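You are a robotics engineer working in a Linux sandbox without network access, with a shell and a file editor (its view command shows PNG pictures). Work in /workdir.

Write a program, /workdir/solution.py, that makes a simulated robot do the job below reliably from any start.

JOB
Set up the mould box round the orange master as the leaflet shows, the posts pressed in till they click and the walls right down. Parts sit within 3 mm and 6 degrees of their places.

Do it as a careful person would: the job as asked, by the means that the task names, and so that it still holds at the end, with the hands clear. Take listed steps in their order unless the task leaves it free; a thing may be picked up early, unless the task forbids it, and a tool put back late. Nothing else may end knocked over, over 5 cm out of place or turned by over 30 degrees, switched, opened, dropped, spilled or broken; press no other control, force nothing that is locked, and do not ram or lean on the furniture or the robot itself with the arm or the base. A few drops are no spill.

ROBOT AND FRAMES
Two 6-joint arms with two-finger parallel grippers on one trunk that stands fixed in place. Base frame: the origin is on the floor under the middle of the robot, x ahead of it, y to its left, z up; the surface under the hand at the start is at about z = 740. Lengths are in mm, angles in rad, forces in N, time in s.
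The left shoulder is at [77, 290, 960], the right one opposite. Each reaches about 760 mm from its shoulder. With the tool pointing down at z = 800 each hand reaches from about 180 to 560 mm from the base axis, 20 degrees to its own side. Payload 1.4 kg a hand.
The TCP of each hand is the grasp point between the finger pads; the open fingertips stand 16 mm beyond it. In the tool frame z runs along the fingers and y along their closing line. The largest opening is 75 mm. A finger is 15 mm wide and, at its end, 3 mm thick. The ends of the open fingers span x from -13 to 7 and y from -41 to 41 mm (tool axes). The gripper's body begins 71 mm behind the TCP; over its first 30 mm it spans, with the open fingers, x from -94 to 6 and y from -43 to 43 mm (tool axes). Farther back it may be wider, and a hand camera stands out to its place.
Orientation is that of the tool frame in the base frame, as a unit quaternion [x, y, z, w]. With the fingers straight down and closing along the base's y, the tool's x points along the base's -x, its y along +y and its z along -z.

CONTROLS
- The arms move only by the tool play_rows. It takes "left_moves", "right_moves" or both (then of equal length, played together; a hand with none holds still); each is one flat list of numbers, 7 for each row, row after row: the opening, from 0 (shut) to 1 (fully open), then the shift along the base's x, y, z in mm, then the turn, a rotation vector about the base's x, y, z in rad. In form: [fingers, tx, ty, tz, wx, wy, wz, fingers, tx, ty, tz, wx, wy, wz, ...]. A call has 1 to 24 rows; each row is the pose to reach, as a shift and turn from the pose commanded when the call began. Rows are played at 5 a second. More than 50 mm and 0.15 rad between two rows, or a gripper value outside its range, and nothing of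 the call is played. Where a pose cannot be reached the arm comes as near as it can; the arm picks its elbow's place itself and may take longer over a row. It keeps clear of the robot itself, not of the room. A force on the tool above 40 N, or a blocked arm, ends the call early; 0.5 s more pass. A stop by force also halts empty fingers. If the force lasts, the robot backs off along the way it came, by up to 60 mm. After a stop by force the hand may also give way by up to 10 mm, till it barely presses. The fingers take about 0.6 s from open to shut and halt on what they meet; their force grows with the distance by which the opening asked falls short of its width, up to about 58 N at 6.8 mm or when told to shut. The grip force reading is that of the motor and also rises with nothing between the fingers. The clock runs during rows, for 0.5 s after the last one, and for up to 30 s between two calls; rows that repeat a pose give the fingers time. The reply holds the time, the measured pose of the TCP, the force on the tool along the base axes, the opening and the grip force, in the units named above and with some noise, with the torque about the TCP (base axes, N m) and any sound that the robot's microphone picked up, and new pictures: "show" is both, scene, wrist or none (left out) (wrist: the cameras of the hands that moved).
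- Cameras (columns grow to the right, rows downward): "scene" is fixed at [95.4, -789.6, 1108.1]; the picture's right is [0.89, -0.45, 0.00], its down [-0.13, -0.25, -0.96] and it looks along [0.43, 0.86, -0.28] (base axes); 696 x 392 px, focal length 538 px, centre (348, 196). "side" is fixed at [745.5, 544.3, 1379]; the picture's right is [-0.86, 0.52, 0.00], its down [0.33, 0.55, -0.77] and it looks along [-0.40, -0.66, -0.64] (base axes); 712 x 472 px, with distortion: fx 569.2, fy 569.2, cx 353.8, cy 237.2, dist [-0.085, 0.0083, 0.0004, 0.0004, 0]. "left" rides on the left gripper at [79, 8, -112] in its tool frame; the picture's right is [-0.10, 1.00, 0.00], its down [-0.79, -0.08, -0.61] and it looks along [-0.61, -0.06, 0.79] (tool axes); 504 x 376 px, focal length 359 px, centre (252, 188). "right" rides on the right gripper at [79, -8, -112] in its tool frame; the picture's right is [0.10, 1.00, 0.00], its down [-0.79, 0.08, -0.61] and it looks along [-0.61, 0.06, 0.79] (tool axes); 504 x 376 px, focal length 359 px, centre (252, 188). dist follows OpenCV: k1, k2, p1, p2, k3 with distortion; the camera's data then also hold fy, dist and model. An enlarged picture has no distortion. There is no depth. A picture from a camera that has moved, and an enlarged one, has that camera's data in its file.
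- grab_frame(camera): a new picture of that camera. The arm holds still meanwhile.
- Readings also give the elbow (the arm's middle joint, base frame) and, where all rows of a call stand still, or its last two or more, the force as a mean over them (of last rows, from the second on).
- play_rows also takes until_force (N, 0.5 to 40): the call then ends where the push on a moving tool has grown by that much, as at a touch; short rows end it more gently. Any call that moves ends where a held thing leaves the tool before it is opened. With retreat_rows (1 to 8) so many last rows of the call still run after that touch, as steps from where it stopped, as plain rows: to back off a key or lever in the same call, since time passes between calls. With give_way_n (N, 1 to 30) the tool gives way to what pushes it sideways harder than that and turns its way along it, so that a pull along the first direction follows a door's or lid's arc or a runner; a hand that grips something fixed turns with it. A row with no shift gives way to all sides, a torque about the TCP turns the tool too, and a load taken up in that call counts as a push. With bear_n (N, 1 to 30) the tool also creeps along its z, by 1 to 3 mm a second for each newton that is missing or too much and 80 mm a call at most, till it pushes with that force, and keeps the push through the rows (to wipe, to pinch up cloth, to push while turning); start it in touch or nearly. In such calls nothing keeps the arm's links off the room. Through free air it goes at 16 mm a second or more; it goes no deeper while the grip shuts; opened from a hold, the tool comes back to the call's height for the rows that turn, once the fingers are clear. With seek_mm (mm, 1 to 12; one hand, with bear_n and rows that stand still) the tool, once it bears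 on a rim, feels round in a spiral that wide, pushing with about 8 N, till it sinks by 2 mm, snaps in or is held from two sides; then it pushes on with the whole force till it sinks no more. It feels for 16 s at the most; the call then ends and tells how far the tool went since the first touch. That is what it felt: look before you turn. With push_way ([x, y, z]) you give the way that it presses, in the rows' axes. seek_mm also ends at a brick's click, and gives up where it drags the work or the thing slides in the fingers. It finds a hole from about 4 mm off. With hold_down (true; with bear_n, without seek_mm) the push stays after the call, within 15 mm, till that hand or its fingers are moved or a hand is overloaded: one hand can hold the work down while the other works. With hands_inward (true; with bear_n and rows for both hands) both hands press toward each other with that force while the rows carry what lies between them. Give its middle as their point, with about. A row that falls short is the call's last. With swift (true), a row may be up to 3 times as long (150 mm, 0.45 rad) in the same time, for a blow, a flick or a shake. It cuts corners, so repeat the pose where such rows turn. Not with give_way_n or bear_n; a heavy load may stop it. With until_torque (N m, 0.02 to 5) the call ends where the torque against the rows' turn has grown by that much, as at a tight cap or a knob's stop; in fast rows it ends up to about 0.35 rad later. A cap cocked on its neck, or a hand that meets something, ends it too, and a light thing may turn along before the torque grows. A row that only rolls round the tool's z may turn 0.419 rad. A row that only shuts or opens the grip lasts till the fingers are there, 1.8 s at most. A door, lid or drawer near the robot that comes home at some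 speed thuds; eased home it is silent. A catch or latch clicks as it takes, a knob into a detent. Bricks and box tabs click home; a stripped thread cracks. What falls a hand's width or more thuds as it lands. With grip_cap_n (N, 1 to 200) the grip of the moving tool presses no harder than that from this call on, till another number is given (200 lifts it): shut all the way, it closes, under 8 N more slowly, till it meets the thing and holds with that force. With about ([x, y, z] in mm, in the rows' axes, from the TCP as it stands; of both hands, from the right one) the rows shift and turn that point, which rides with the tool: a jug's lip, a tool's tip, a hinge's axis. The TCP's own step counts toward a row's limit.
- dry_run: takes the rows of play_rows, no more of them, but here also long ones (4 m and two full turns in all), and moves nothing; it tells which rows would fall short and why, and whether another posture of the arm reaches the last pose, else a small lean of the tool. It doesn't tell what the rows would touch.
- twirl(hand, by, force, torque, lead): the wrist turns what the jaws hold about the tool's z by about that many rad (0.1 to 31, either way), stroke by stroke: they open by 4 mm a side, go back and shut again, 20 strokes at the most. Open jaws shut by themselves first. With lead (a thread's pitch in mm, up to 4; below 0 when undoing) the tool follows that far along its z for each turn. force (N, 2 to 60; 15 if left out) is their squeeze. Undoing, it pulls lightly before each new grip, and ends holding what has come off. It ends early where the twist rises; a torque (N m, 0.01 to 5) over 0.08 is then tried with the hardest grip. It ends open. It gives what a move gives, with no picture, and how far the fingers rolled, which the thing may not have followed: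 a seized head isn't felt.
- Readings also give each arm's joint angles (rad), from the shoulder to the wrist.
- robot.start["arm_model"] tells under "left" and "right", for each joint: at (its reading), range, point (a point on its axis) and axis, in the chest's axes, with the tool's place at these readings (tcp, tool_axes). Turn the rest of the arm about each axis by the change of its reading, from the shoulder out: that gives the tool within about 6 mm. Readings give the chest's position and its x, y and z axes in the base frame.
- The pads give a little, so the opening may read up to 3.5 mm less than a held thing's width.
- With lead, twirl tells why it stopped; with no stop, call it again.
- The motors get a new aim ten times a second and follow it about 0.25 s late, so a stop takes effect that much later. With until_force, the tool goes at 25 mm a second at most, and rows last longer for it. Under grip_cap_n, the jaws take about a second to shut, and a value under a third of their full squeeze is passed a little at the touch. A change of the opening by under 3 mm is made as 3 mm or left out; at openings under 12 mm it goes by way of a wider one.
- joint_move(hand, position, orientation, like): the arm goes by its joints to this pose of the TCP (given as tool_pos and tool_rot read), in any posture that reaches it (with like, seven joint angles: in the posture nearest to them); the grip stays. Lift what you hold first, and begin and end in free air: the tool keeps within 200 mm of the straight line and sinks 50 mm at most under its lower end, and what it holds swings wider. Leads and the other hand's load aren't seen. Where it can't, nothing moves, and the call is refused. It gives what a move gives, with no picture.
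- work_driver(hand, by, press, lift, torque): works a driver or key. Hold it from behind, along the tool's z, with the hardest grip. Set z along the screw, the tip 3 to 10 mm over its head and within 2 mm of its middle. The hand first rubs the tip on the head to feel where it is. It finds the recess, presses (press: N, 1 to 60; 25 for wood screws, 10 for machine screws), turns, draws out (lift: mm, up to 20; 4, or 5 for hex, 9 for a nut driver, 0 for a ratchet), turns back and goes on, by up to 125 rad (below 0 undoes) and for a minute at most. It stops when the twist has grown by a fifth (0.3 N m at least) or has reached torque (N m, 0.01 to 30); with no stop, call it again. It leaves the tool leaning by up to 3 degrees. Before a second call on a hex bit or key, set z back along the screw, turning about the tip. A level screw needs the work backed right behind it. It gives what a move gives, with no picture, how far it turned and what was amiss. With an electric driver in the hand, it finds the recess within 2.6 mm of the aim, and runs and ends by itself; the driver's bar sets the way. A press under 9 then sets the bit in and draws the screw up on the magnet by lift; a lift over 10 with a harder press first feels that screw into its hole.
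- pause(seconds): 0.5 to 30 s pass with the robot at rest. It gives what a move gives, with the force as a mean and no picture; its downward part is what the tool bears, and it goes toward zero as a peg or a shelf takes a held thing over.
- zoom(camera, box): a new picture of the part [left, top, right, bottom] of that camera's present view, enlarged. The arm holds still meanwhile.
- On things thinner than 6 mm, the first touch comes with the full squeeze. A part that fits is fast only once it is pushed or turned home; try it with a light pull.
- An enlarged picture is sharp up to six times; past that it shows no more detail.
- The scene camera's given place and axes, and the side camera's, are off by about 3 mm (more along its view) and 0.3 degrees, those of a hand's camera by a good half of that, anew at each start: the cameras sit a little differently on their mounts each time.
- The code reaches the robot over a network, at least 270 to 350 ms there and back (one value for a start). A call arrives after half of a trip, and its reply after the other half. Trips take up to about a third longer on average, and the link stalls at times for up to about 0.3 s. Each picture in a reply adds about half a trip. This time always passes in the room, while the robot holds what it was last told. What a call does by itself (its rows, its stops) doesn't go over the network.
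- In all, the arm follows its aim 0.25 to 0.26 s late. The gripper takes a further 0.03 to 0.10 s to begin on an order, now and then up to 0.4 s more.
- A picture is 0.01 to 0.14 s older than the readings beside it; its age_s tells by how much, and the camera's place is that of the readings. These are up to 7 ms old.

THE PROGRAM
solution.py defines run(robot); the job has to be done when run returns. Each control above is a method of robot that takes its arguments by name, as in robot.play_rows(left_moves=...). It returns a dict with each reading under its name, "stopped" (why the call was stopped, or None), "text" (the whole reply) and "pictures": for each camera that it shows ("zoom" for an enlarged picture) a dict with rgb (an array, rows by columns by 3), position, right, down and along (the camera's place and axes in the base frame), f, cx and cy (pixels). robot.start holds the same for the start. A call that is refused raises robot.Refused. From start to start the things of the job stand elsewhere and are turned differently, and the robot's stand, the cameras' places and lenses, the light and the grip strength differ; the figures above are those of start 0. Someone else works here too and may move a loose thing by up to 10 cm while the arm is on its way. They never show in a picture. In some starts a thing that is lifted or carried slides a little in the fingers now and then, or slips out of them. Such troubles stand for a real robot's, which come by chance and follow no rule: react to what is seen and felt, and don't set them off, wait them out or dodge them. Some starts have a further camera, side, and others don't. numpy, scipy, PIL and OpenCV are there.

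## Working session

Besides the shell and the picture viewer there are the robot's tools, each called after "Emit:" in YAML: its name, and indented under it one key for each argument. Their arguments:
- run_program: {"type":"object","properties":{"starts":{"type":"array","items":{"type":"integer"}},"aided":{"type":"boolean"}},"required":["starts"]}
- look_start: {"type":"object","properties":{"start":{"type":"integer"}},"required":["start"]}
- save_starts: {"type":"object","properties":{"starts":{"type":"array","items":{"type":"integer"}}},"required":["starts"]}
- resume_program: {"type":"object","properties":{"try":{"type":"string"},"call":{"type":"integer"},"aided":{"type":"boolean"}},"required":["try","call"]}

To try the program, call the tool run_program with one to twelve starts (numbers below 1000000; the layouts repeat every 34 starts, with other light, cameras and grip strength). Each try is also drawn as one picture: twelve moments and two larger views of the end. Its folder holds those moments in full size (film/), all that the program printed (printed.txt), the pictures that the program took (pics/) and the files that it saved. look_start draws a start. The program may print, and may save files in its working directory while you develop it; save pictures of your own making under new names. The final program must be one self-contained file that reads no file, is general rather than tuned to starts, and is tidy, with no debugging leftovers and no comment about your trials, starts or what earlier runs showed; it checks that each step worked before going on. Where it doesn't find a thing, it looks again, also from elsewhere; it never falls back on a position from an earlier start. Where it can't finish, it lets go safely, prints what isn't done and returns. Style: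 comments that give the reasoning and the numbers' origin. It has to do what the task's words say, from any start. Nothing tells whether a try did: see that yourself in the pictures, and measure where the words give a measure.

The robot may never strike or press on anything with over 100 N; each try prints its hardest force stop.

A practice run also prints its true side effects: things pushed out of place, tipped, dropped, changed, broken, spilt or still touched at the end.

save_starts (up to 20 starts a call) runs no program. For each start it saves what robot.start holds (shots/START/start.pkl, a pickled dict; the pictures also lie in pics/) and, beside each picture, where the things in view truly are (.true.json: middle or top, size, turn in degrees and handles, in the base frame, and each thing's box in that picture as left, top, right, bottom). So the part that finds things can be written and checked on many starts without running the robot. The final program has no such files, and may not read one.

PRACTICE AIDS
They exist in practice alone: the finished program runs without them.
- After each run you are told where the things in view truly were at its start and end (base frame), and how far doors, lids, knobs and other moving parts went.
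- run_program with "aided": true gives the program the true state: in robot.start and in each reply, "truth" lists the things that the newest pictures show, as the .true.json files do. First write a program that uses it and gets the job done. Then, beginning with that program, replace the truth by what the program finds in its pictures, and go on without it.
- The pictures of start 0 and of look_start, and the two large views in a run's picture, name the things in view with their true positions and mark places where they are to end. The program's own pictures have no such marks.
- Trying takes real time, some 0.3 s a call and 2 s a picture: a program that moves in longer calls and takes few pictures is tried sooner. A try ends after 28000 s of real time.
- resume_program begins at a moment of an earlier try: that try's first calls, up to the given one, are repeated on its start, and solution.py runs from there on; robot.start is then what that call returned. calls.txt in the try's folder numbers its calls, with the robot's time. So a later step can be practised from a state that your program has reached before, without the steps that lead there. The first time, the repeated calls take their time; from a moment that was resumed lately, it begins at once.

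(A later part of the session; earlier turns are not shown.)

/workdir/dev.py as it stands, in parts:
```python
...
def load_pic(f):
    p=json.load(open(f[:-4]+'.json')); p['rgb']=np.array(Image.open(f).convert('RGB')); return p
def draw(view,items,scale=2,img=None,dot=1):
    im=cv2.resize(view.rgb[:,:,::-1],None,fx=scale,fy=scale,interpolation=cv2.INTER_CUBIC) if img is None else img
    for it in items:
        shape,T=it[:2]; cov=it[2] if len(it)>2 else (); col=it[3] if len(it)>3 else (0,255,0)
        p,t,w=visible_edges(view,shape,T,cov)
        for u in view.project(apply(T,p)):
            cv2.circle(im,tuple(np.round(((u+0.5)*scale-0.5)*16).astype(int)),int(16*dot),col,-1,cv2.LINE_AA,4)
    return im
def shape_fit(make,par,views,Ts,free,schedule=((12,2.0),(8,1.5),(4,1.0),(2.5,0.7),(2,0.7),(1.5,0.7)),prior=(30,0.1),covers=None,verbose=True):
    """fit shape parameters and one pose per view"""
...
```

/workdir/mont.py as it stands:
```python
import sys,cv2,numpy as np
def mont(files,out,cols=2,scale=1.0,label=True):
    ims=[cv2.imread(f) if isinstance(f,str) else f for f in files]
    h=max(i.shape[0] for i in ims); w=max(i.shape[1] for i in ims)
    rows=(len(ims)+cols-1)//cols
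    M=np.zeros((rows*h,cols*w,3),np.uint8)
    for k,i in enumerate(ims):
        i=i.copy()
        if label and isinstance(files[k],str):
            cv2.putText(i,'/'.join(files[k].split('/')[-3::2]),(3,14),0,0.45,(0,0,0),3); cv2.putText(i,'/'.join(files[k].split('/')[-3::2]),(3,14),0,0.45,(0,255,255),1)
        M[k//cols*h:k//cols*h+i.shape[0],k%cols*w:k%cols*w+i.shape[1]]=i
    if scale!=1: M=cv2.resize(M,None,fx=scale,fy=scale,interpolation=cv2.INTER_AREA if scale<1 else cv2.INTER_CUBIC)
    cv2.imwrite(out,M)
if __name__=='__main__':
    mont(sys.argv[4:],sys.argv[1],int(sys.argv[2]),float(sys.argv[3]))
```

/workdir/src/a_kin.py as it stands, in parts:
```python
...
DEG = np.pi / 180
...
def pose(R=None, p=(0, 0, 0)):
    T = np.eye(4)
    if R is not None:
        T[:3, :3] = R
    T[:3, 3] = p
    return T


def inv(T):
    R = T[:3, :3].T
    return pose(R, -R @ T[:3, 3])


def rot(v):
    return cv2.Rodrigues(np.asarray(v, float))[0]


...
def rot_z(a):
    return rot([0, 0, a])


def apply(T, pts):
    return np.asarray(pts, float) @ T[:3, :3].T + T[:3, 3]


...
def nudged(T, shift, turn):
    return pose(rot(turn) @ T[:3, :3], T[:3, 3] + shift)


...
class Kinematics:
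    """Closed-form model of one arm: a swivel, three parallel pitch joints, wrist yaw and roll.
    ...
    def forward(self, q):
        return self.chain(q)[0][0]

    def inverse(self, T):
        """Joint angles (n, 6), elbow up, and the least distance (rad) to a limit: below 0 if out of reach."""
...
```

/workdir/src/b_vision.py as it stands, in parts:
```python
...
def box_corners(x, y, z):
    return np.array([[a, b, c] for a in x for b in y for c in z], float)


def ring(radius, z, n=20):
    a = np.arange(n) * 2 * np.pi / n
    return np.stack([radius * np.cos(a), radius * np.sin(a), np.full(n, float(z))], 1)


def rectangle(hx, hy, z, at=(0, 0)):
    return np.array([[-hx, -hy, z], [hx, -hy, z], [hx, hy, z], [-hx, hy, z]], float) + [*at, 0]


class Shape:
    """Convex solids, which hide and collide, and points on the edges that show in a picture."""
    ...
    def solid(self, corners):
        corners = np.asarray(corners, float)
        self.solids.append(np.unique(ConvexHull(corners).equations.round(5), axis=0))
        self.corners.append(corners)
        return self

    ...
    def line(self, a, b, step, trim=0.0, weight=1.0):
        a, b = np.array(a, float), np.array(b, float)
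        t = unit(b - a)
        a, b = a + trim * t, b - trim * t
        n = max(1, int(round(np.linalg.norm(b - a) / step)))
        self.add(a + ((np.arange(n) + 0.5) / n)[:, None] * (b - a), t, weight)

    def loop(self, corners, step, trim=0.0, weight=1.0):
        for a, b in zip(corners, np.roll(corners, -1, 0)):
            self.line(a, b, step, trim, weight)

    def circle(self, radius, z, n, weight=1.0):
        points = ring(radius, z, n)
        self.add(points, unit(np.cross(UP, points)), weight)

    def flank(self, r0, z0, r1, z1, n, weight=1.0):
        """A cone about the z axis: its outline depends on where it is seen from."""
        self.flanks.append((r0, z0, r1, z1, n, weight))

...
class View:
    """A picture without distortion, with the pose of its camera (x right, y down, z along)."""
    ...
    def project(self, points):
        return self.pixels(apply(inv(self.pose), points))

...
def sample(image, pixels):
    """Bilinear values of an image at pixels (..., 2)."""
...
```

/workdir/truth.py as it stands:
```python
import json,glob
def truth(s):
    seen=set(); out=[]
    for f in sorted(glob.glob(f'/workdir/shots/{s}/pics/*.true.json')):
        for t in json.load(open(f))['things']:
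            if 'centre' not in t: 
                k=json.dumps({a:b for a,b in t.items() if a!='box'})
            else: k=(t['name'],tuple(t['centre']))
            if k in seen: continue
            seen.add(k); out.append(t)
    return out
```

```bash
cd /workdir; head -20 runs/005_start0/printed.txt; python3 - <<'E'
import pickle,numpy as np
np.set_printoptions(precision=2,suppress=True,linewidth=200)
L=pickle.load(open('runs/005_start0/log.pkl','rb'))
prev={}
for n in L['notes'][:48]:
    i,_,h,c,q,st=n
    if h in prev: print(h[0],'q',q,'moved',np.round((q-prev[h])*57.3,0),'lag',(c-q)*57.3)
    prev[h]=q
E
P=runs/005_start0/pics; ls $P/*.png | xargs -n1 basename | tr '\n' ' '; python3 mont.py pics/a.png 3 0.9 $(ls $P/*zoom.png | head -10) $P/0[01]*_right.png
```

```text
0.27 20.7 0.2
0.0 0.0 44.9
[ 437. -258.  785.] -0.3 0.4 margin 0.91 low 855
[ 437. -258.  785.] 1.2 0.2 margin 0.64 low 854
[ 392. -241.  785.] -0.3 0.3 margin 0.89 low 852
[613. -78. 749.] 0.3 0.6 margin 1.17 low 847
[434. 101. 805.] -0.2 0.0 margin 0.32 low 839
[434. 101. 795.] 0.6 0.5 margin 0.68 low 859
[443. 153. 800.] -1.2 0.3 margin 0.74 low 851
[388. 218. 750.] 0.2 0.0 margin 0.64 low 830
[388. 218. 750.] 1.2 0.4 margin 0.32 low 849
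[336. 132. 750.] -0.8 0.0 margin 0.67 low 830
[336. 132. 750.] -2.2 0.3 margin 0.21 low 847
[602.  69. 765.] -0.5 0.5 margin 0.82 low 854
[327.  -1. 760.] -0.8 0.0 margin 0.46 low 835
0 2 [-15.6   7.6  -2.7] [-0.49  3.59 -5.72  5.03  0.1   0.08] [-1.2, 0.5, 1.4]
0 4 [-13.5   7.5  -4.8] [-0.5   2.94 -4.86  4.99  0.1   0.07] [-1.0, 0.1, 0.5]
0 6 [-13.8   9.2  -6.3] [-0.46  3.1  -5.43  5.17  0.1  -0.17] [1.9, -0.9, -0.6]
0 8 [-14.2   9.5  -7.2] [-0.58  3.14 -5.66  5.02  0.1  -0.3 ] [0.7, -0.9, -0.2]
0 10 [-12.6  11.   -7. ] [-0.48  3.07 -5.32  4.86  0.1  -0.31] [-2.2, 1.7, 0.8]
r q [-0.13  0.21  1.92  1.02  1.57 -1.22] moved [  9.  -6.   9.  -2.  -0. -80.] lag [ 0.12 -0.54  0.18 -0.24 -0.01 -0.62]
r q [-0.13  0.21  1.92  1.02  1.57 -1.23] moved [ 0.  0.  0.  0.  0. -1.] lag [ 0.12 -0.54  0.18 -0.24 -0.01 -0.11]
r q [-0.13  0.21  1.92  1.02  1.57 -1.23] moved [0. 0. 0. 0. 0. 0.] lag [ 0.12 -0.54  0.18 -0.24 -0.01 -0.11]
r q [-0.13  0.18  1.85  1.12  1.57 -1.23] moved [ 0. -1. -4.  6. -0.  0.] lag [ 0.12 -0.71 -0.63  0.46  0.1  -0.11]
r q [0.1  0.05 1.98 0.72 1.61 0.39] moved [ 13.  -8.   8. -23.   2.  93.] lag [ 0.26 -0.58  0.57 -0.82  0.29  0.37]
r q [0.1  0.11 2.13 0.49 1.61 0.39] moved [  0.   3.   9. -13.   0.   0.] lag [ 0.26  0.24  0.79 -0.65  0.29  0.25]
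r q [0.1  0.06 2.01 0.69 1.61 0.39] moved [ 0. -3. -7. 12.  0.  0.] lag [ 0.26 -0.81 -0.92  0.78  0.29  0.25]
r q [ 0.09  0.36  1.57  1.11  1.4  -1.1 ] moved [ -1.  18. -25.  24. -12. -85.] lag [-0.12  0.91 -0.88  0.5  -0.19 -0.4 ]
r q [ 0.09  0.42  1.71  0.91  1.4  -1.1 ] moved [  0.   3.   8. -12.   0.   0.] lag [-0.23  0.76  0.69 -0.57 -0.19 -0.4 ]
r q [ 0.09  0.39  1.57  1.11  1.4  -1.1 ] moved [-0. -2. -8. 12.  0. -0.] lag [-0.12 -0.58 -0.88  0.61 -0.25 -0.29]
r q [0.16 0.04 1.98 0.84 1.61 0.45] moved [  4. -20.  24. -16.  12.  89.] lag [ 0.14 -0.81  0.75 -0.73  0.3   0.25]
r q [0.16 0.09 2.15 0.6  1.61 0.45] moved [  0.   3.  10. -14.   0.   0.] lag [ 0.03  0.57  0.87 -1.13  0.3   0.14]
r q [0.16 0.04 2.   0.82 1.61 0.45] moved [-0. -3. -8. 13.  0.  0.] lag [ 0.14 -0.63 -0.46  0.19  0.3   0.14]
r q [0.41 0.43 1.55 0.57 1.63 0.1 ] moved [ 14.  23. -26. -14.   1. -20.] lag [ 0.27  0.89 -0.73 -0.87  0.2  -0.24]
r q [0.41 0.52 1.7  0.32 1.63 0.1 ] moved [  0.   5.   9. -15.   0.   0.] lag [ 0.05  0.8   0.3  -0.65  0.09 -0.35]
r q [0.42 0.46 1.56 0.54 1.64 0.1 ] moved [ 0. -3. -8. 13.  0. -0.] lag [-0.13 -0.32 -1.41  0.91  0.03 -0.24]
r q [-0.58  0.16  1.74  1.25  1.57 -0.08] moved [-57. -17.  10.  40.  -3. -10.] lag [-0.31 -0.79  0.66  0.11 -0.18 -0.03]
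r q [-0.58  0.16  1.74  1.25  1.57 -0.08] moved [0. 0. 0. 0. 0. 0.] lag [-0.31 -0.79  0.66 -0.01 -0.18 -0.03]
l q [0.46 0.9  0.7  1.52 1.57 0.26] moved [ -5.  36. -50.  14.   0. -16.] lag [-0.2   1.2  -1.39  0.91  0.1  -0.37]
l q [0.46 0.91 1.01 1.23 1.57 0.26] moved [  0.   0.  18. -17.   0.   0.] lag [-0.2  -0.39  0.65 -0.46  0.1  -0.49]
l q [0.46 0.9  0.71 1.52 1.57 0.26] moved [  0.  -0. -17.  17.   0.   0.] lag [-0.2   1.2  -1.51  1.02  0.1  -0.49]
l q [0.69 0.44 1.49 1.08 2.04 1.25] moved [ 13. -26.  45. -25.  27.  57.] lag [ 0.23 -0.94  0.77 -0.87  0.46  0.21]
l q [0.69 0.46 1.66 0.86 2.04 1.26] moved [  0.   1.   9. -12.   0.   0.] lag [ 0.12  0.64  0.56 -0.47  0.46 -0.02]
l q [0.69 0.44 1.52 1.05 2.04 1.25] moved [-0. -1. -8. 11.  0. -0.] lag [ 0.23 -0.83 -1.12  0.73  0.46  0.1 ]
l q [ 0.33  0.44  1.49  1.03  1.35 -0.85] moved [ -21.   -0.   -2.   -1.  -40. -120.] lag [-0.14 -0.5  -0.5  -0.08 -0.25 -0.45]
l q [ 0.33  0.47  1.66  0.81  1.35 -0.85] moved [ -0.   2.   9. -13.   0.  -0.] lag [-0.08  0.96  0.44 -0.65 -0.25 -0.34]
l q [ 0.33  0.45  1.5   1.02  1.35 -0.85] moved [ 0. -1. -9. 12.  0. -0.] lag [-0.08 -0.9  -0.79  0.61 -0.25 -0.22]
l q [0.21 0.41 1.54 1.19 1.57 0.4 ] moved [-7. -2.  3. 10. 13. 71.] lag [-0.23 -0.62  0.34  0.25  0.27  0.35]
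l q [0.21 0.47 1.77 0.89 1.57 0.41] moved [  0.   4.  13. -17.   0.   1.] lag [-0.23  1.03 -0.21  0.13  0.27 -0.17]
l q [0.21 0.41 1.55 1.19 1.57 0.4 ] moved [  0.  -4. -12.  17.   0.  -0.] lag [-0.23 -0.5  -0.46  0.37  0.27 -0.06]
l q [0.53 0.3  1.67 1.24 1.96 1.74] moved [18. -6.  7.  3. 23. 76.] lag [ 0.19 -0.69  0.21  0.41  0.31  0.39]
l q [0.53 0.35 1.84 1.   1.96 1.74] moved [  0.   3.  10. -14.   0.   0.] lag [ 0.08  0.47  0.63 -0.37  0.31  0.1 ]
l q [0.53 0.3  1.68 1.24 1.96 1.74] moved [ 0. -3. -9. 14.  0.  0.] lag [ 0.08 -0.46 -0.48  0.24  0.31  0.1 ]
l q [ 0.57  0.34  1.62  1.18  1.57 -0.22] moved [   2.    2.   -4.   -3.  -22. -112.] lag [ 0.21  0.46 -0.34 -0.14 -0.13 -0.53]
l q [ 0.57  0.43  1.81  0.88  1.57 -0.22] moved [  0.   5.  11. -18.   0.  -0.] lag [ 0.1   0.59  0.78 -0.37 -0.18 -0.42]
l q [ 0.57  0.36  1.62  1.18  1.57 -0.23] moved [ -0.  -4. -11.  17.   0.  -0.] lag [ 0.21 -0.74 -0.28  0.09 -0.18 -0.13]
l q [ 0.37  0.28  1.69  1.25  1.29 -1.84] moved [-12.  -5.   4.   4. -17. -92.] lag [-0.28 -0.61  0.22  0.26 -0.25 -0.62]
l q [ 0.36  0.34  1.86  1.01  1.29 -1.84] moved [ -0.   3.  10. -14.   0.  -0.] lag [-0.11  0.25  0.98 -0.55 -0.25 -0.45]
l q [ 0.37  0.29  1.71  1.24  1.29 -1.84] moved [ 0. -3. -9. 13.  0.  0.] lag [-0.23 -1.12 -0.69  0.83 -0.25 -0.45]
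l q [ 0.38  0.65  1.19  0.81  1.51 -0.11] moved [  0.  21. -30. -25.  13.  99.] lag [ 0.17  0.57 -0.56 -0.36  0.37  0.33]
l q [ 0.38  0.68  1.35  0.6   1.51 -0.11] moved [  0.   2.   9. -12.   0.   0.] lag [ 0.06  0.83  0.9  -1.    0.25  0.28]
l q [ 0.38  0.68  1.19  0.8   1.51 -0.11] moved [ 0. -0. -9. 12.  0.  0.] lag [ 0.06 -1.04 -0.85  0.32  0.25  0.28]
l q [0.84 0.69 1.07 1.36 1.56 0.04] moved [27.  1. -7. 32.  3.  8.] lag [ 0.07  0.39  0.57 -0.23  0.39  0.35]
l q [0.84 0.73 1.31 1.09 1.56 0.04] moved [  0.   2.  14. -16.   0.   0.] lag [-0.1   0.6   1.07 -0.73  0.39  0.18]
l q [0.84 0.71 1.1  1.36 1.56 0.04] moved [ -0.  -1. -12.  15.   0.  -0.] lag [ 0.07 -0.82 -0.87  0.29  0.39  0.24]
l q [0.67 1.25 0.34 1.5  1.57 0.35] moved [-10.  31. -43.   8.   0.  18.] lag [-0.48  3.55 -5.95  5.07  0.1   0.21]
000_left.png 000_right.png 000_scene.png 000_side.png 001_zoom.png 002_zoom.png 003_zoom.png 004_zoom.png 005_zoom.png 007_zoom.png 010_zoom.png 011_scene.png 013_zoom.png 015_zoom.png 017_right.png 018_zoom.png 023_zoom.png 028_zoom.png 033_zoom.png 038_zoom.png 047_zoom.png 052_zoom.png 057_zoom.png 062_zoom.png 067_zoom.png 072_zoom.png 077_zoom.png 082_zoom.png 087_zoom.png 
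```

View /workdir/pics/a.png

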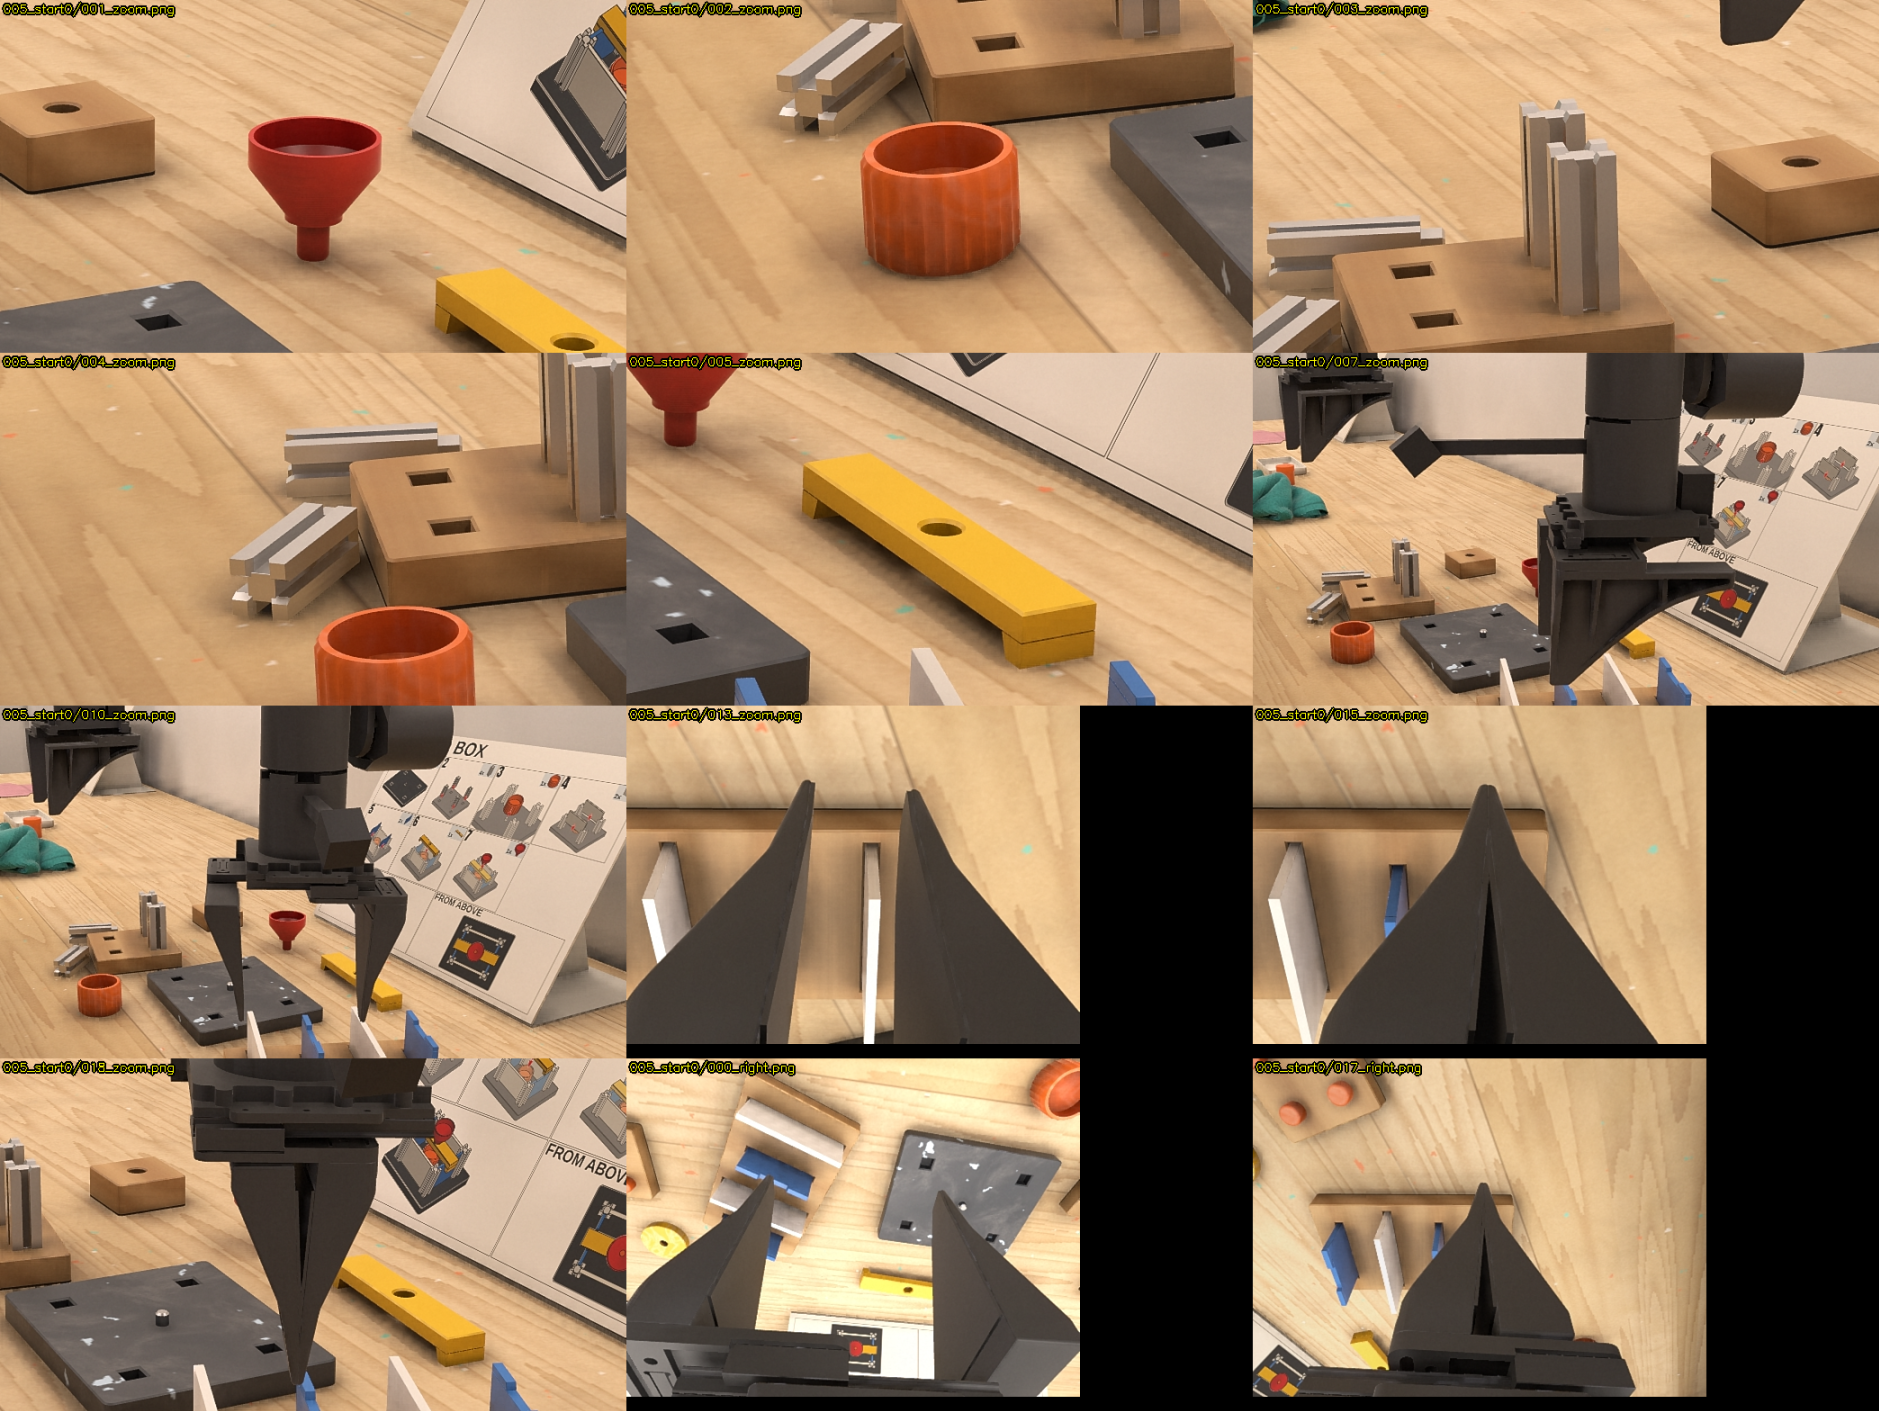

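```bash
cd /workdir; P=runs/005_start0/pics; python3 mont.py pics/a.png 4 1 $(ls $P/*zoom.png | tail -13 | head -12)
```

```text
(no output)
```

View /workdir/pics/a.png

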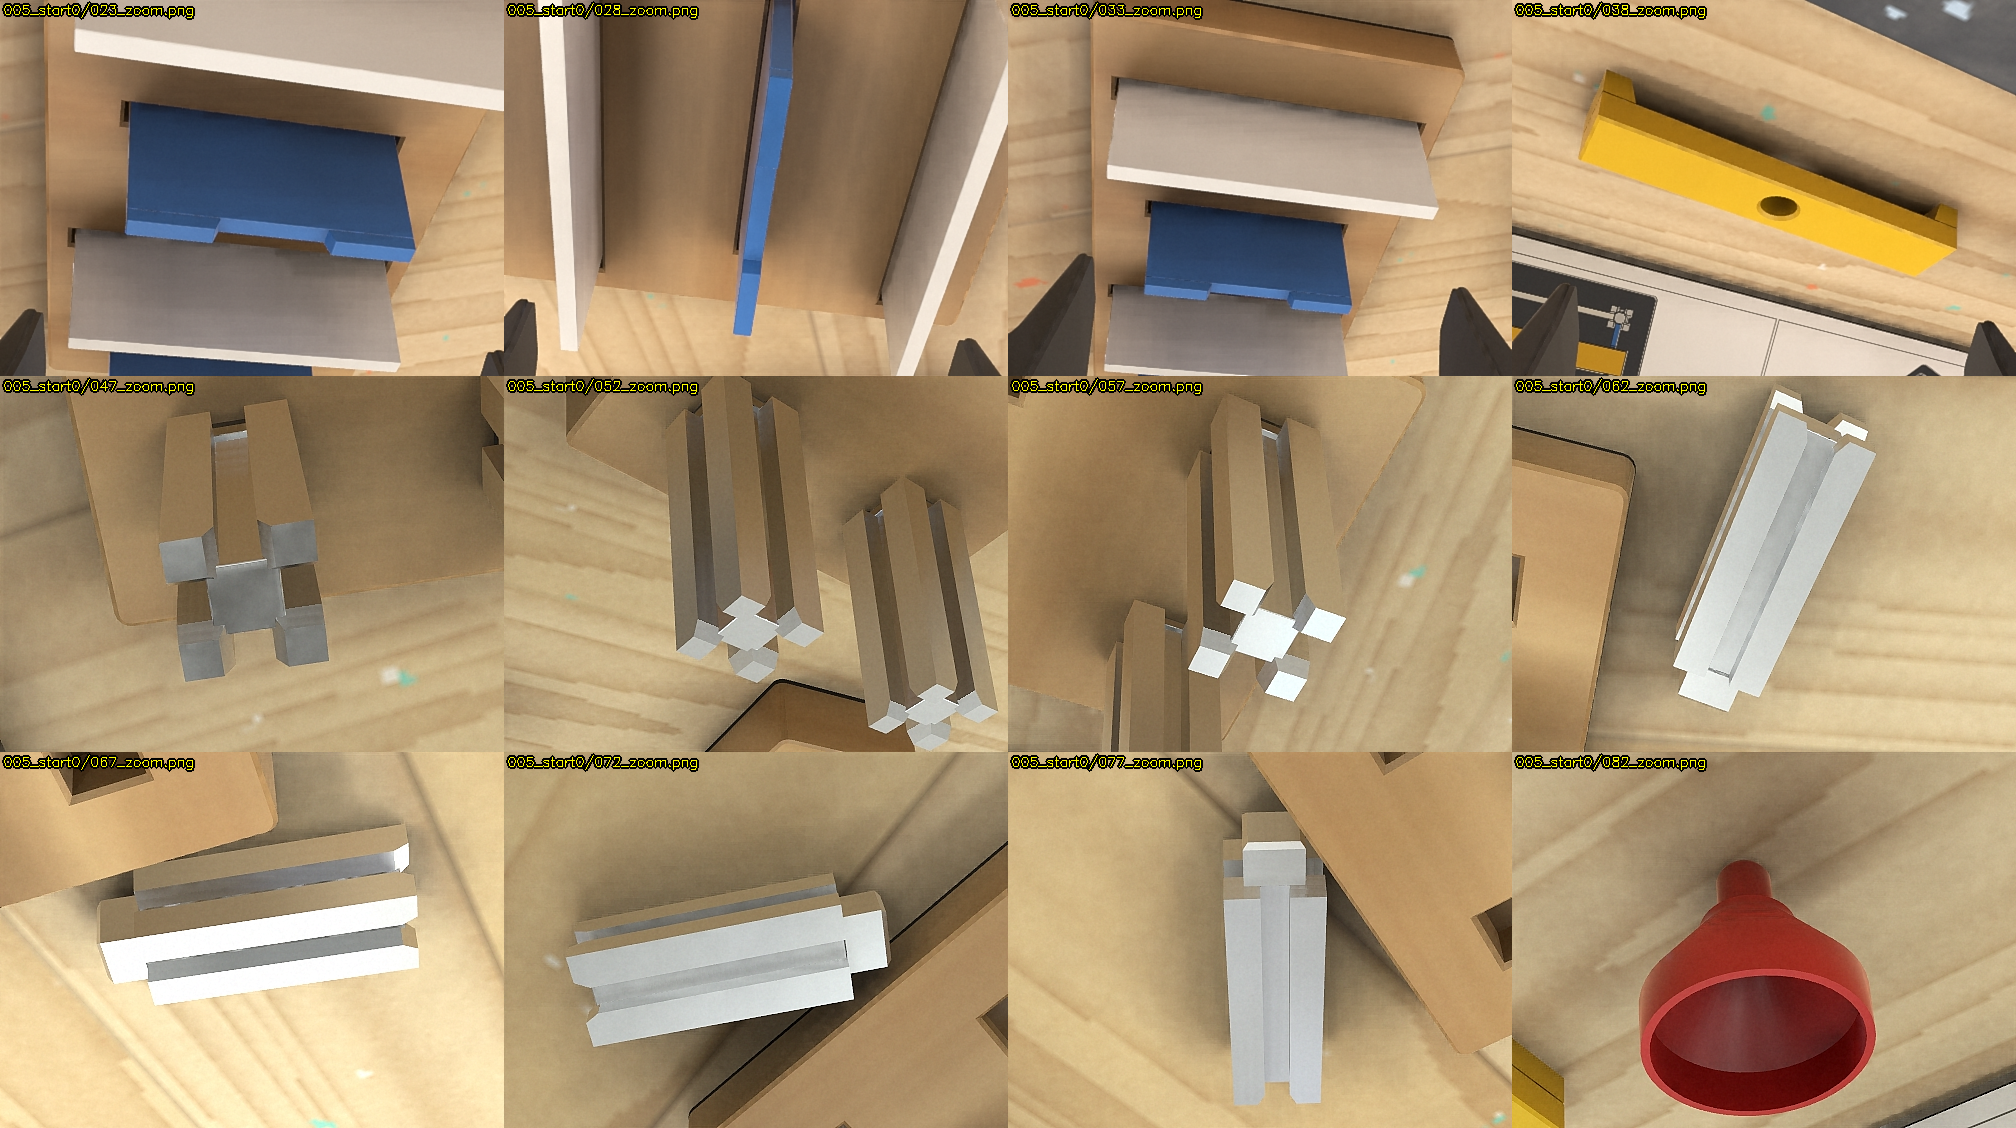

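```bash
cd /workdir; cat > m5.py <<'E'
from dev import *
st=pickle.load(open('shots/0/start.pkl','rb'))
def post(w=10,s=3,c=5,top=56,zc=52,zk=52.5,st=5,t=6,tl=9,tc=1.2,tz=1.5):
    S=Shape()
    S.solid(box_corners((-c,c),(-c,c),(0,zc))).solid(np.vstack([rectangle(t,t,0),rectangle(t,t,-tl+tz),rectangle(t-tc,t-tc,-tl)]))
    for a in (-1,1):
        for b in (-1,1):
            m=np.array([a,b,1.0])
            low=np.array([[s,s,0],[w,s,0],[w,w,0],[s,w,0]])*m; mid=low+[0,0,zk]; hi=np.array([[st,st,top],[w,st,top],[w,w,top],[st,w,top]])*m
            S.solid(np.vstack([low,mid,hi])); S.loop(hi,1.55,0.5)
            for k in (1,2,3): S.line(low[k],mid[k],3.1,1)
            for k in (1,3): S.line(mid[k],hi[k],1.5,0.5); S.line(low[k],low[2],1.7,0.5)
            S.line([a*t,b*t,0],[a*t,b*t,-tl+tz],1.7,0.5)
    for k in range(4):
        R=rot_z(k*np.pi/2); S.line(R@[c,-s,zc],R@[c,s,zc],1.7,0.5)
    S.loop(rectangle(t,t,-tl+tz),1.9,0.5); S.loop(rectangle(t-tc,t-tc,-tl),1.9,0.5)
    return S
def lying(c,yaw,flip):
    R=rot_z(yaw*DEG+flip*np.pi)@rot([0,np.pi/2,0]); return pose(R,np.array(c)-R[:,2]*23.5)
def wall(l=36.5,h=52,t=2.5,n=15.5,nb=13.5,nz=47):
    S=Shape().solid(box_corners((-l,l),(-t,t),(0,nz)))
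    for a in (-1,1):
        S.solid([[a*x,y,z] for y in (-t,t) for x,z in ((l,0),(l,h),(n,h),(nb,nz))])
        for b in (-1,1):
            S.line([a*l,b*t,14],[a*l,b*t,h],3,1); S.line([a*l,b*t,h],[a*n,b*t,h],2.1,1); S.line([a*n,b*t,h],[a*nb,b*t,nz],1.5,.5)
        for x,z in ((l,h),(n,h),(nb,nz)): S.line([a*x,-t,z],[a*x,t,z],1.5,.5)
        S.line([-nb,a*t,nz],[nb,a*t,nz],2.1,1)
    return S
def bridge(l=69,w=13,h=18,u=9,fi=59,fb=62,ro=7.5,ri=6.2,hd=1.3,ch=0.6):
    S=Shape().solid(box_corners((-l,l),(-w,w),(u,h-ch)))
    S.loop(rectangle(l,w,h-ch),3.1,1)
    for a in (-1,1):
        S.solid([[a*x,y,z] for y in (-w,w) for x,z in ((l,0),(l,u),(fi,u),(fb,0))])
        S.line([-fi,a*w,u],[fi,a*w,u],3.1,1); S.line([a*l,-w,0],[a*l,w,0],3,1)
        for b in (-1,1):
            S.line([a*l,b*w,0],[a*l,b*w,h],2,1); S.line([a*fi,b*w,u],[a*fb,b*w,0],2,.5); S.line([a*l,b*w,0],[a*fb,b*w,0],2,.5)
    S.circle(ro,h,20); S.circle(ri,h-hd,20)
    return S
def funnel(R=24,Ri=21.8,H=46,zb=36,rn=10,zn=15,zs=12.5,rs=5.5):
    S=Shape().solid(np.vstack([ring(R,H,40),ring(R,zb,40),ring(rn,zn,40)])).solid(np.vstack([ring(rn,zn),ring(rn,zs)])).solid(np.vstack([ring(rs,zs),ring(rs,0)]))
    S.circle(R,H,50); S.circle(Ri,H,50); S.circle(R,zb,40); S.circle(rn,zs,24); S.circle(rs,0.5,16)
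    S.flank(R,zb,R,H,5); S.flank(rn,zn,R,zb,10); S.flank(rs,1,rs,zs,6)
    return S
def master(R=23,Rt=21.8,Ri=19,H=32,zb=1):
    S=Shape().solid(np.vstack([ring(R,zb,40),ring(R,H-2,40),ring(Rt,H,40)]))
    S.circle(Rt,H,50); S.circle(Ri,H,50); S.circle(R,zb,40); S.flank(R,2,R,H-3,10)
    return S
import inspect
def defaults(f): return {k:v.default for k,v in inspect.signature(f).parameters.items()}
off={'l':np.array([ 0.19,1.07,-0.54,0.56,1.55,-0.99])*DEG,'r':np.array([0.34,0.35,-0.08,0.39,1.51,-1.96])*DEG}
def view(f,h=None):
    v=View(load_pic('runs/'+f+'_zoom.png'))
    if h:
        H={'l':'left','r':'right'}[h]; K=Kinematics(st,H)
        mount=inv(pose(Rotation.from_quat(st[H+'_tool_rot']).as_matrix(),st[H+'_tool_pos']))@View(st['pictures'][H]).pose
        v.pose=K.forward(K.inverse(v.pose@inv(mount))[0][0]+off[h])@mount
    return v
def go(make,obs,free,n=25):
    par=defaults(make); views=[o[0] for o in obs]; Ts=[]; S=make()
    for v,cands in obs:
        best=None
        for k in range(n):
            T=cands[k%len(cands)]; T1=nudged(T,np.random.randn(3)*2.5,np.zeros(3))
            _,t,s=shape_fit(lambda:S,{},[v],[T1],[],schedule=((24,2.5),(12,2),(7,1.2),(4,1),(2.5,.7)),prior=(3,0.01),verbose=False)
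            if best is None or s[0]>best[0]: best=(s[0],t[0])
        Ts.append(best[1])
    par,Ts,_=shape_fit(make,par,views,Ts,free or list(par),schedule=((8,1.5),(6,1.2),(4,1.0),(3,1),(2,0.7),(1.5,0.7)),prior=(3,0.01))
    return [draw(v,[(make(**par),T)],1.0,dot=0.9) for v,T in zip(views,Ts)]
A='005_start0/pics/';B='003_start0/pics/'
P1=pose(rot_z(-100*DEG),[434,101,760]);P2=pose(rot_z(-100*DEG),[443,153,760])
L1=[lying([388,218,750],-18,f) for f in (0,1)];L2=[lying([336,132,750],48,f) for f in (0,1)]
ims=go(post,[(view(A+'047','l'),[P1]),(view(A+'052','l'),[P1]),(view(A+'057','l'),[P2]),(view(A+'062','l'),L1),(view(A+'067','l'),L1),(view(A+'072','l'),L2),(view(A+'077','l'),L2)],['s','c','zc','zk','st','t','tl','tc','tz'])
W=[pose(rot_z(-111*DEG),[437,-258,748])]
ims+=go(wall,[(view(A+'023','r'),W),(view(A+'028','r'),W),(view(A+'033','r'),W),(view(B+'008'),W)],['t','n','nb','nz','l'],8)[:1]
W=[pose(rot_z(-94*DEG),[613,-78,740])]
ims+=go(bridge,[(view(A+'038','r'),W),(view(A+'005'),W),(view(B+'018'),W)],['u','fi','fb','ro','ri','hd','ch','w'],8)[:2]
W=[pose(None,[602,69,740])]
ims+=go(funnel,[(view(A+'001'),W),(view(A+'082','l'),W),(view(B+'018'),W)],['Ri','zb','rn','zn','zs','rs','H'],8)[:1]
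W=[pose(None,[327,-1,740])]
ims+=go(master,[(view(A+'002'),W),(view(A+'087','l'),W),(view(B+'014','l'),W)],['R','Rt','Ri','zb'],8)[:1]
mont([i[:376,(i.shape[1]-504)//2:][:,:504] for i in ims],'pics/a.png',4)
E
time timeout 500 python3 m5.py
```

```text
{'s': 2.85, 'c': 4.94, 'zc': 53.85, 'zk': 52.94, 'st': 4.46, 't': 6.03, 'tl': 8.95, 'tc': 1.06, 'tz': 1.01} sd [0.01 0.02 0.02 0.07 0.01 0.01 0.03 0.04 0.03] support [0.78 0.82 0.81 0.79 0.84 0.84 0.74]
{'t': 2.47, 'n': 15.09, 'nb': 13.81, 'nz': 47.95, 'l': 36.3} sd [0.02 0.1  0.1  0.04 0.22] support [0.8  0.78 0.84 0.81]
{'u': 8.76, 'fi': 58.15, 'fb': 61.13, 'ro': 7.5, 'ri': 6.2, 'hd': 1.3, 'ch': 0.51, 'w': 13.02} sd [0.32 0.13 0.21 3.   3.   3.   0.32 0.03] support [0.86 0.8  0.72]
{'Ri': 22.11, 'zb': 34.8, 'rn': 10.44, 'zn': 16.73, 'zs': 14.67, 'rs': 5.73, 'H': 45.84} sd [0.02 0.1  0.07 0.15 0.12 0.04 0.1 ] support [0.76 0.83 0.78]
{'R': 23.23, 'Rt': 21.77, 'Ri': 19.23, 'zb': 1.26} sd [0.08 0.07 0.06 0.11] support [0.82 0.76 0.74]
real	0m7.360s
user	0m7.374s
sys	0m0.126s
```

View /workdir/pics/a.png

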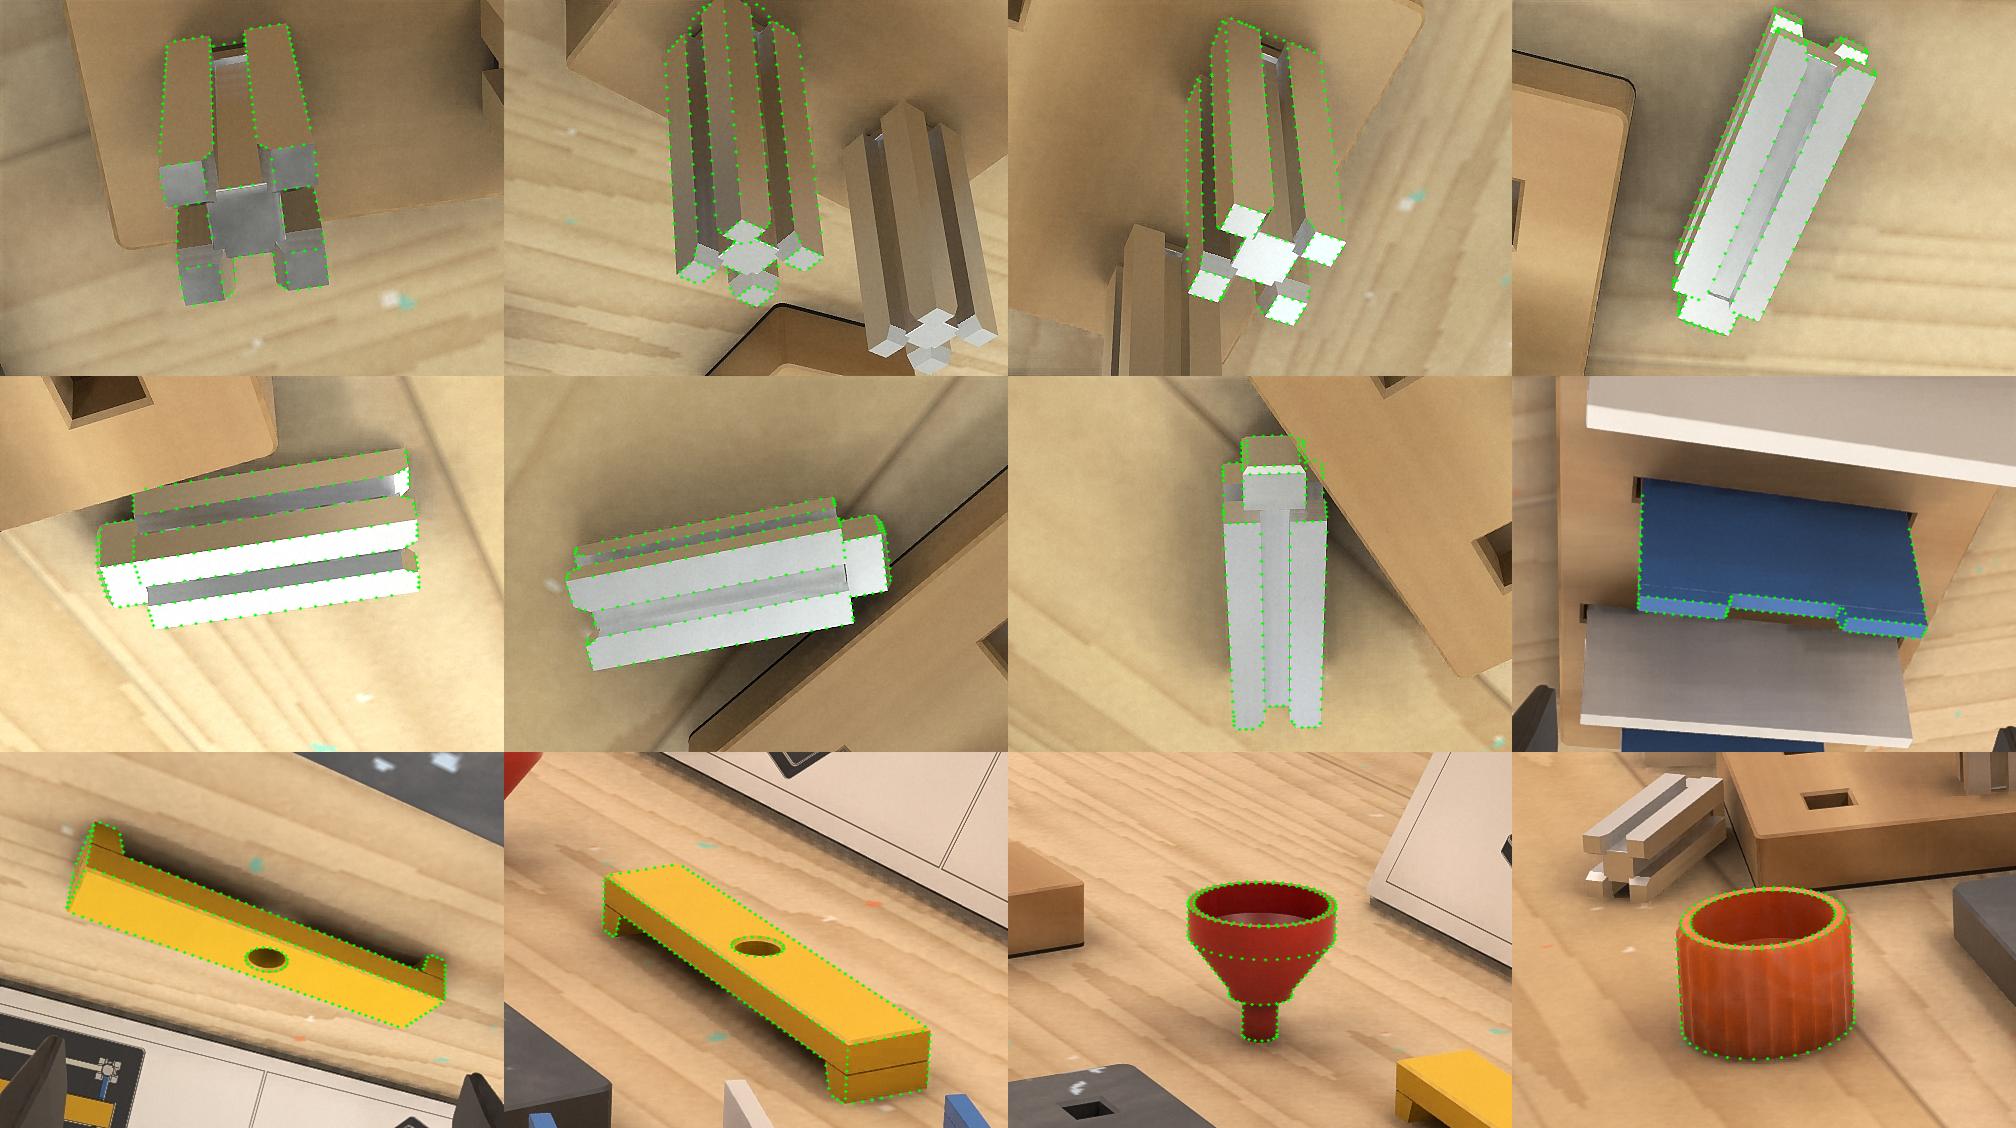

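```bash
cd /workdir
cat > m6.py <<'E'
from dev import *
st=pickle.load(open('shots/0/start.pkl','rb'))
L=pickle.load(open('runs/005_start0/log.pkl','rb'))['log']
K=Kinematics(st,'right'); off=np.array([0.34,0.35,-0.08,0.39,1.51,-1.96])*DEG
qs=[];q=None
for n,kw,r in L:
    if 'right_joint angles' in r: q=np.array(r['right_joint angles'])[K.USED]
    if n=='zoom': qs.append(q)
ims=[]
for f,q,plane in (('007',qs[5],(1,37.5)),('010',qs[6],(0,7)),('018',qs[9],(0,7))):
    v=View(load_pic(f'runs/005_start0/pics/{f}_zoom.png')); T=K.forward(q+off)
    eye=apply(inv(T),v.pose[:3,3]); print(eye)
    s=3
    a=np.arange(-130*s,110*s)/s; z=np.arange(-190*s,30*s)/s
    if plane[0]==1: G=np.stack(np.broadcast_arrays(a[None,:],np.sign(eye[1])*plane[1],z[:,None]),-1)
    else: G=np.stack(np.broadcast_arrays(plane[1],a[None,:],z[:,None]),-1)
    im=sample(np.clip(v.rgb[:,:,::-1]*2.0,0,255).astype(np.uint8),v.project(apply(T,G))).copy()
    for x in range(-120,110,20):
        cv2.line(im,((x+130)*s,0),((x+130)*s,2000),(0,160,0),1); cv2.putText(im,str(x),((x+130)*s+2,12),0,0.4,(0,0,255),1)
    for x in range(-180,30,20):
        cv2.line(im,(0,(x+190)*s),(2000,(x+190)*s),(0,160,0),1); cv2.putText(im,str(x),(2,(x+190)*s-2),0,0.4,(0,0,255),1)
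    ims.append(im if plane[0]==1 else im[:,:])
mont([ims[0],ims[1],ims[2]],'pics/a.png',3,0.9)
# is the true mount constant? finger outline across starts
for h in ('left','right'):
  out=[]
  for s in range(0,12):
    st=pickle.load(open(f'shots/{s}/start.pkl','rb')); g=st['pictures'][h]['rgb'].astype(float).mean(2)
    row=g[250]; d=np.abs(np.diff(row)); out.append((int(140+np.argmax(d[140:200])),int(320+np.argmax(d[320:380]))))
  print(h,out)
E
timeout 100 python3 m6.py
```

```text
[  61.91 -480.67 -190.45]
[ 481.96   57.01 -193.98]
[ 481.42   61.74 -193.98]
left [(169, 362), (168, 360), (164, 354), (165, 357), (165, 348), (168, 354), (165, 348), (168, 351), (170, 359), (167, 358), (167, 358), (166, 354)]
right [(150, 339), (147, 338), (145, 335), (182, 335), (144, 333), (147, 337), (150, 336), (145, 334), (150, 333), (146, 336), (147, 340), (148, 334)]
```

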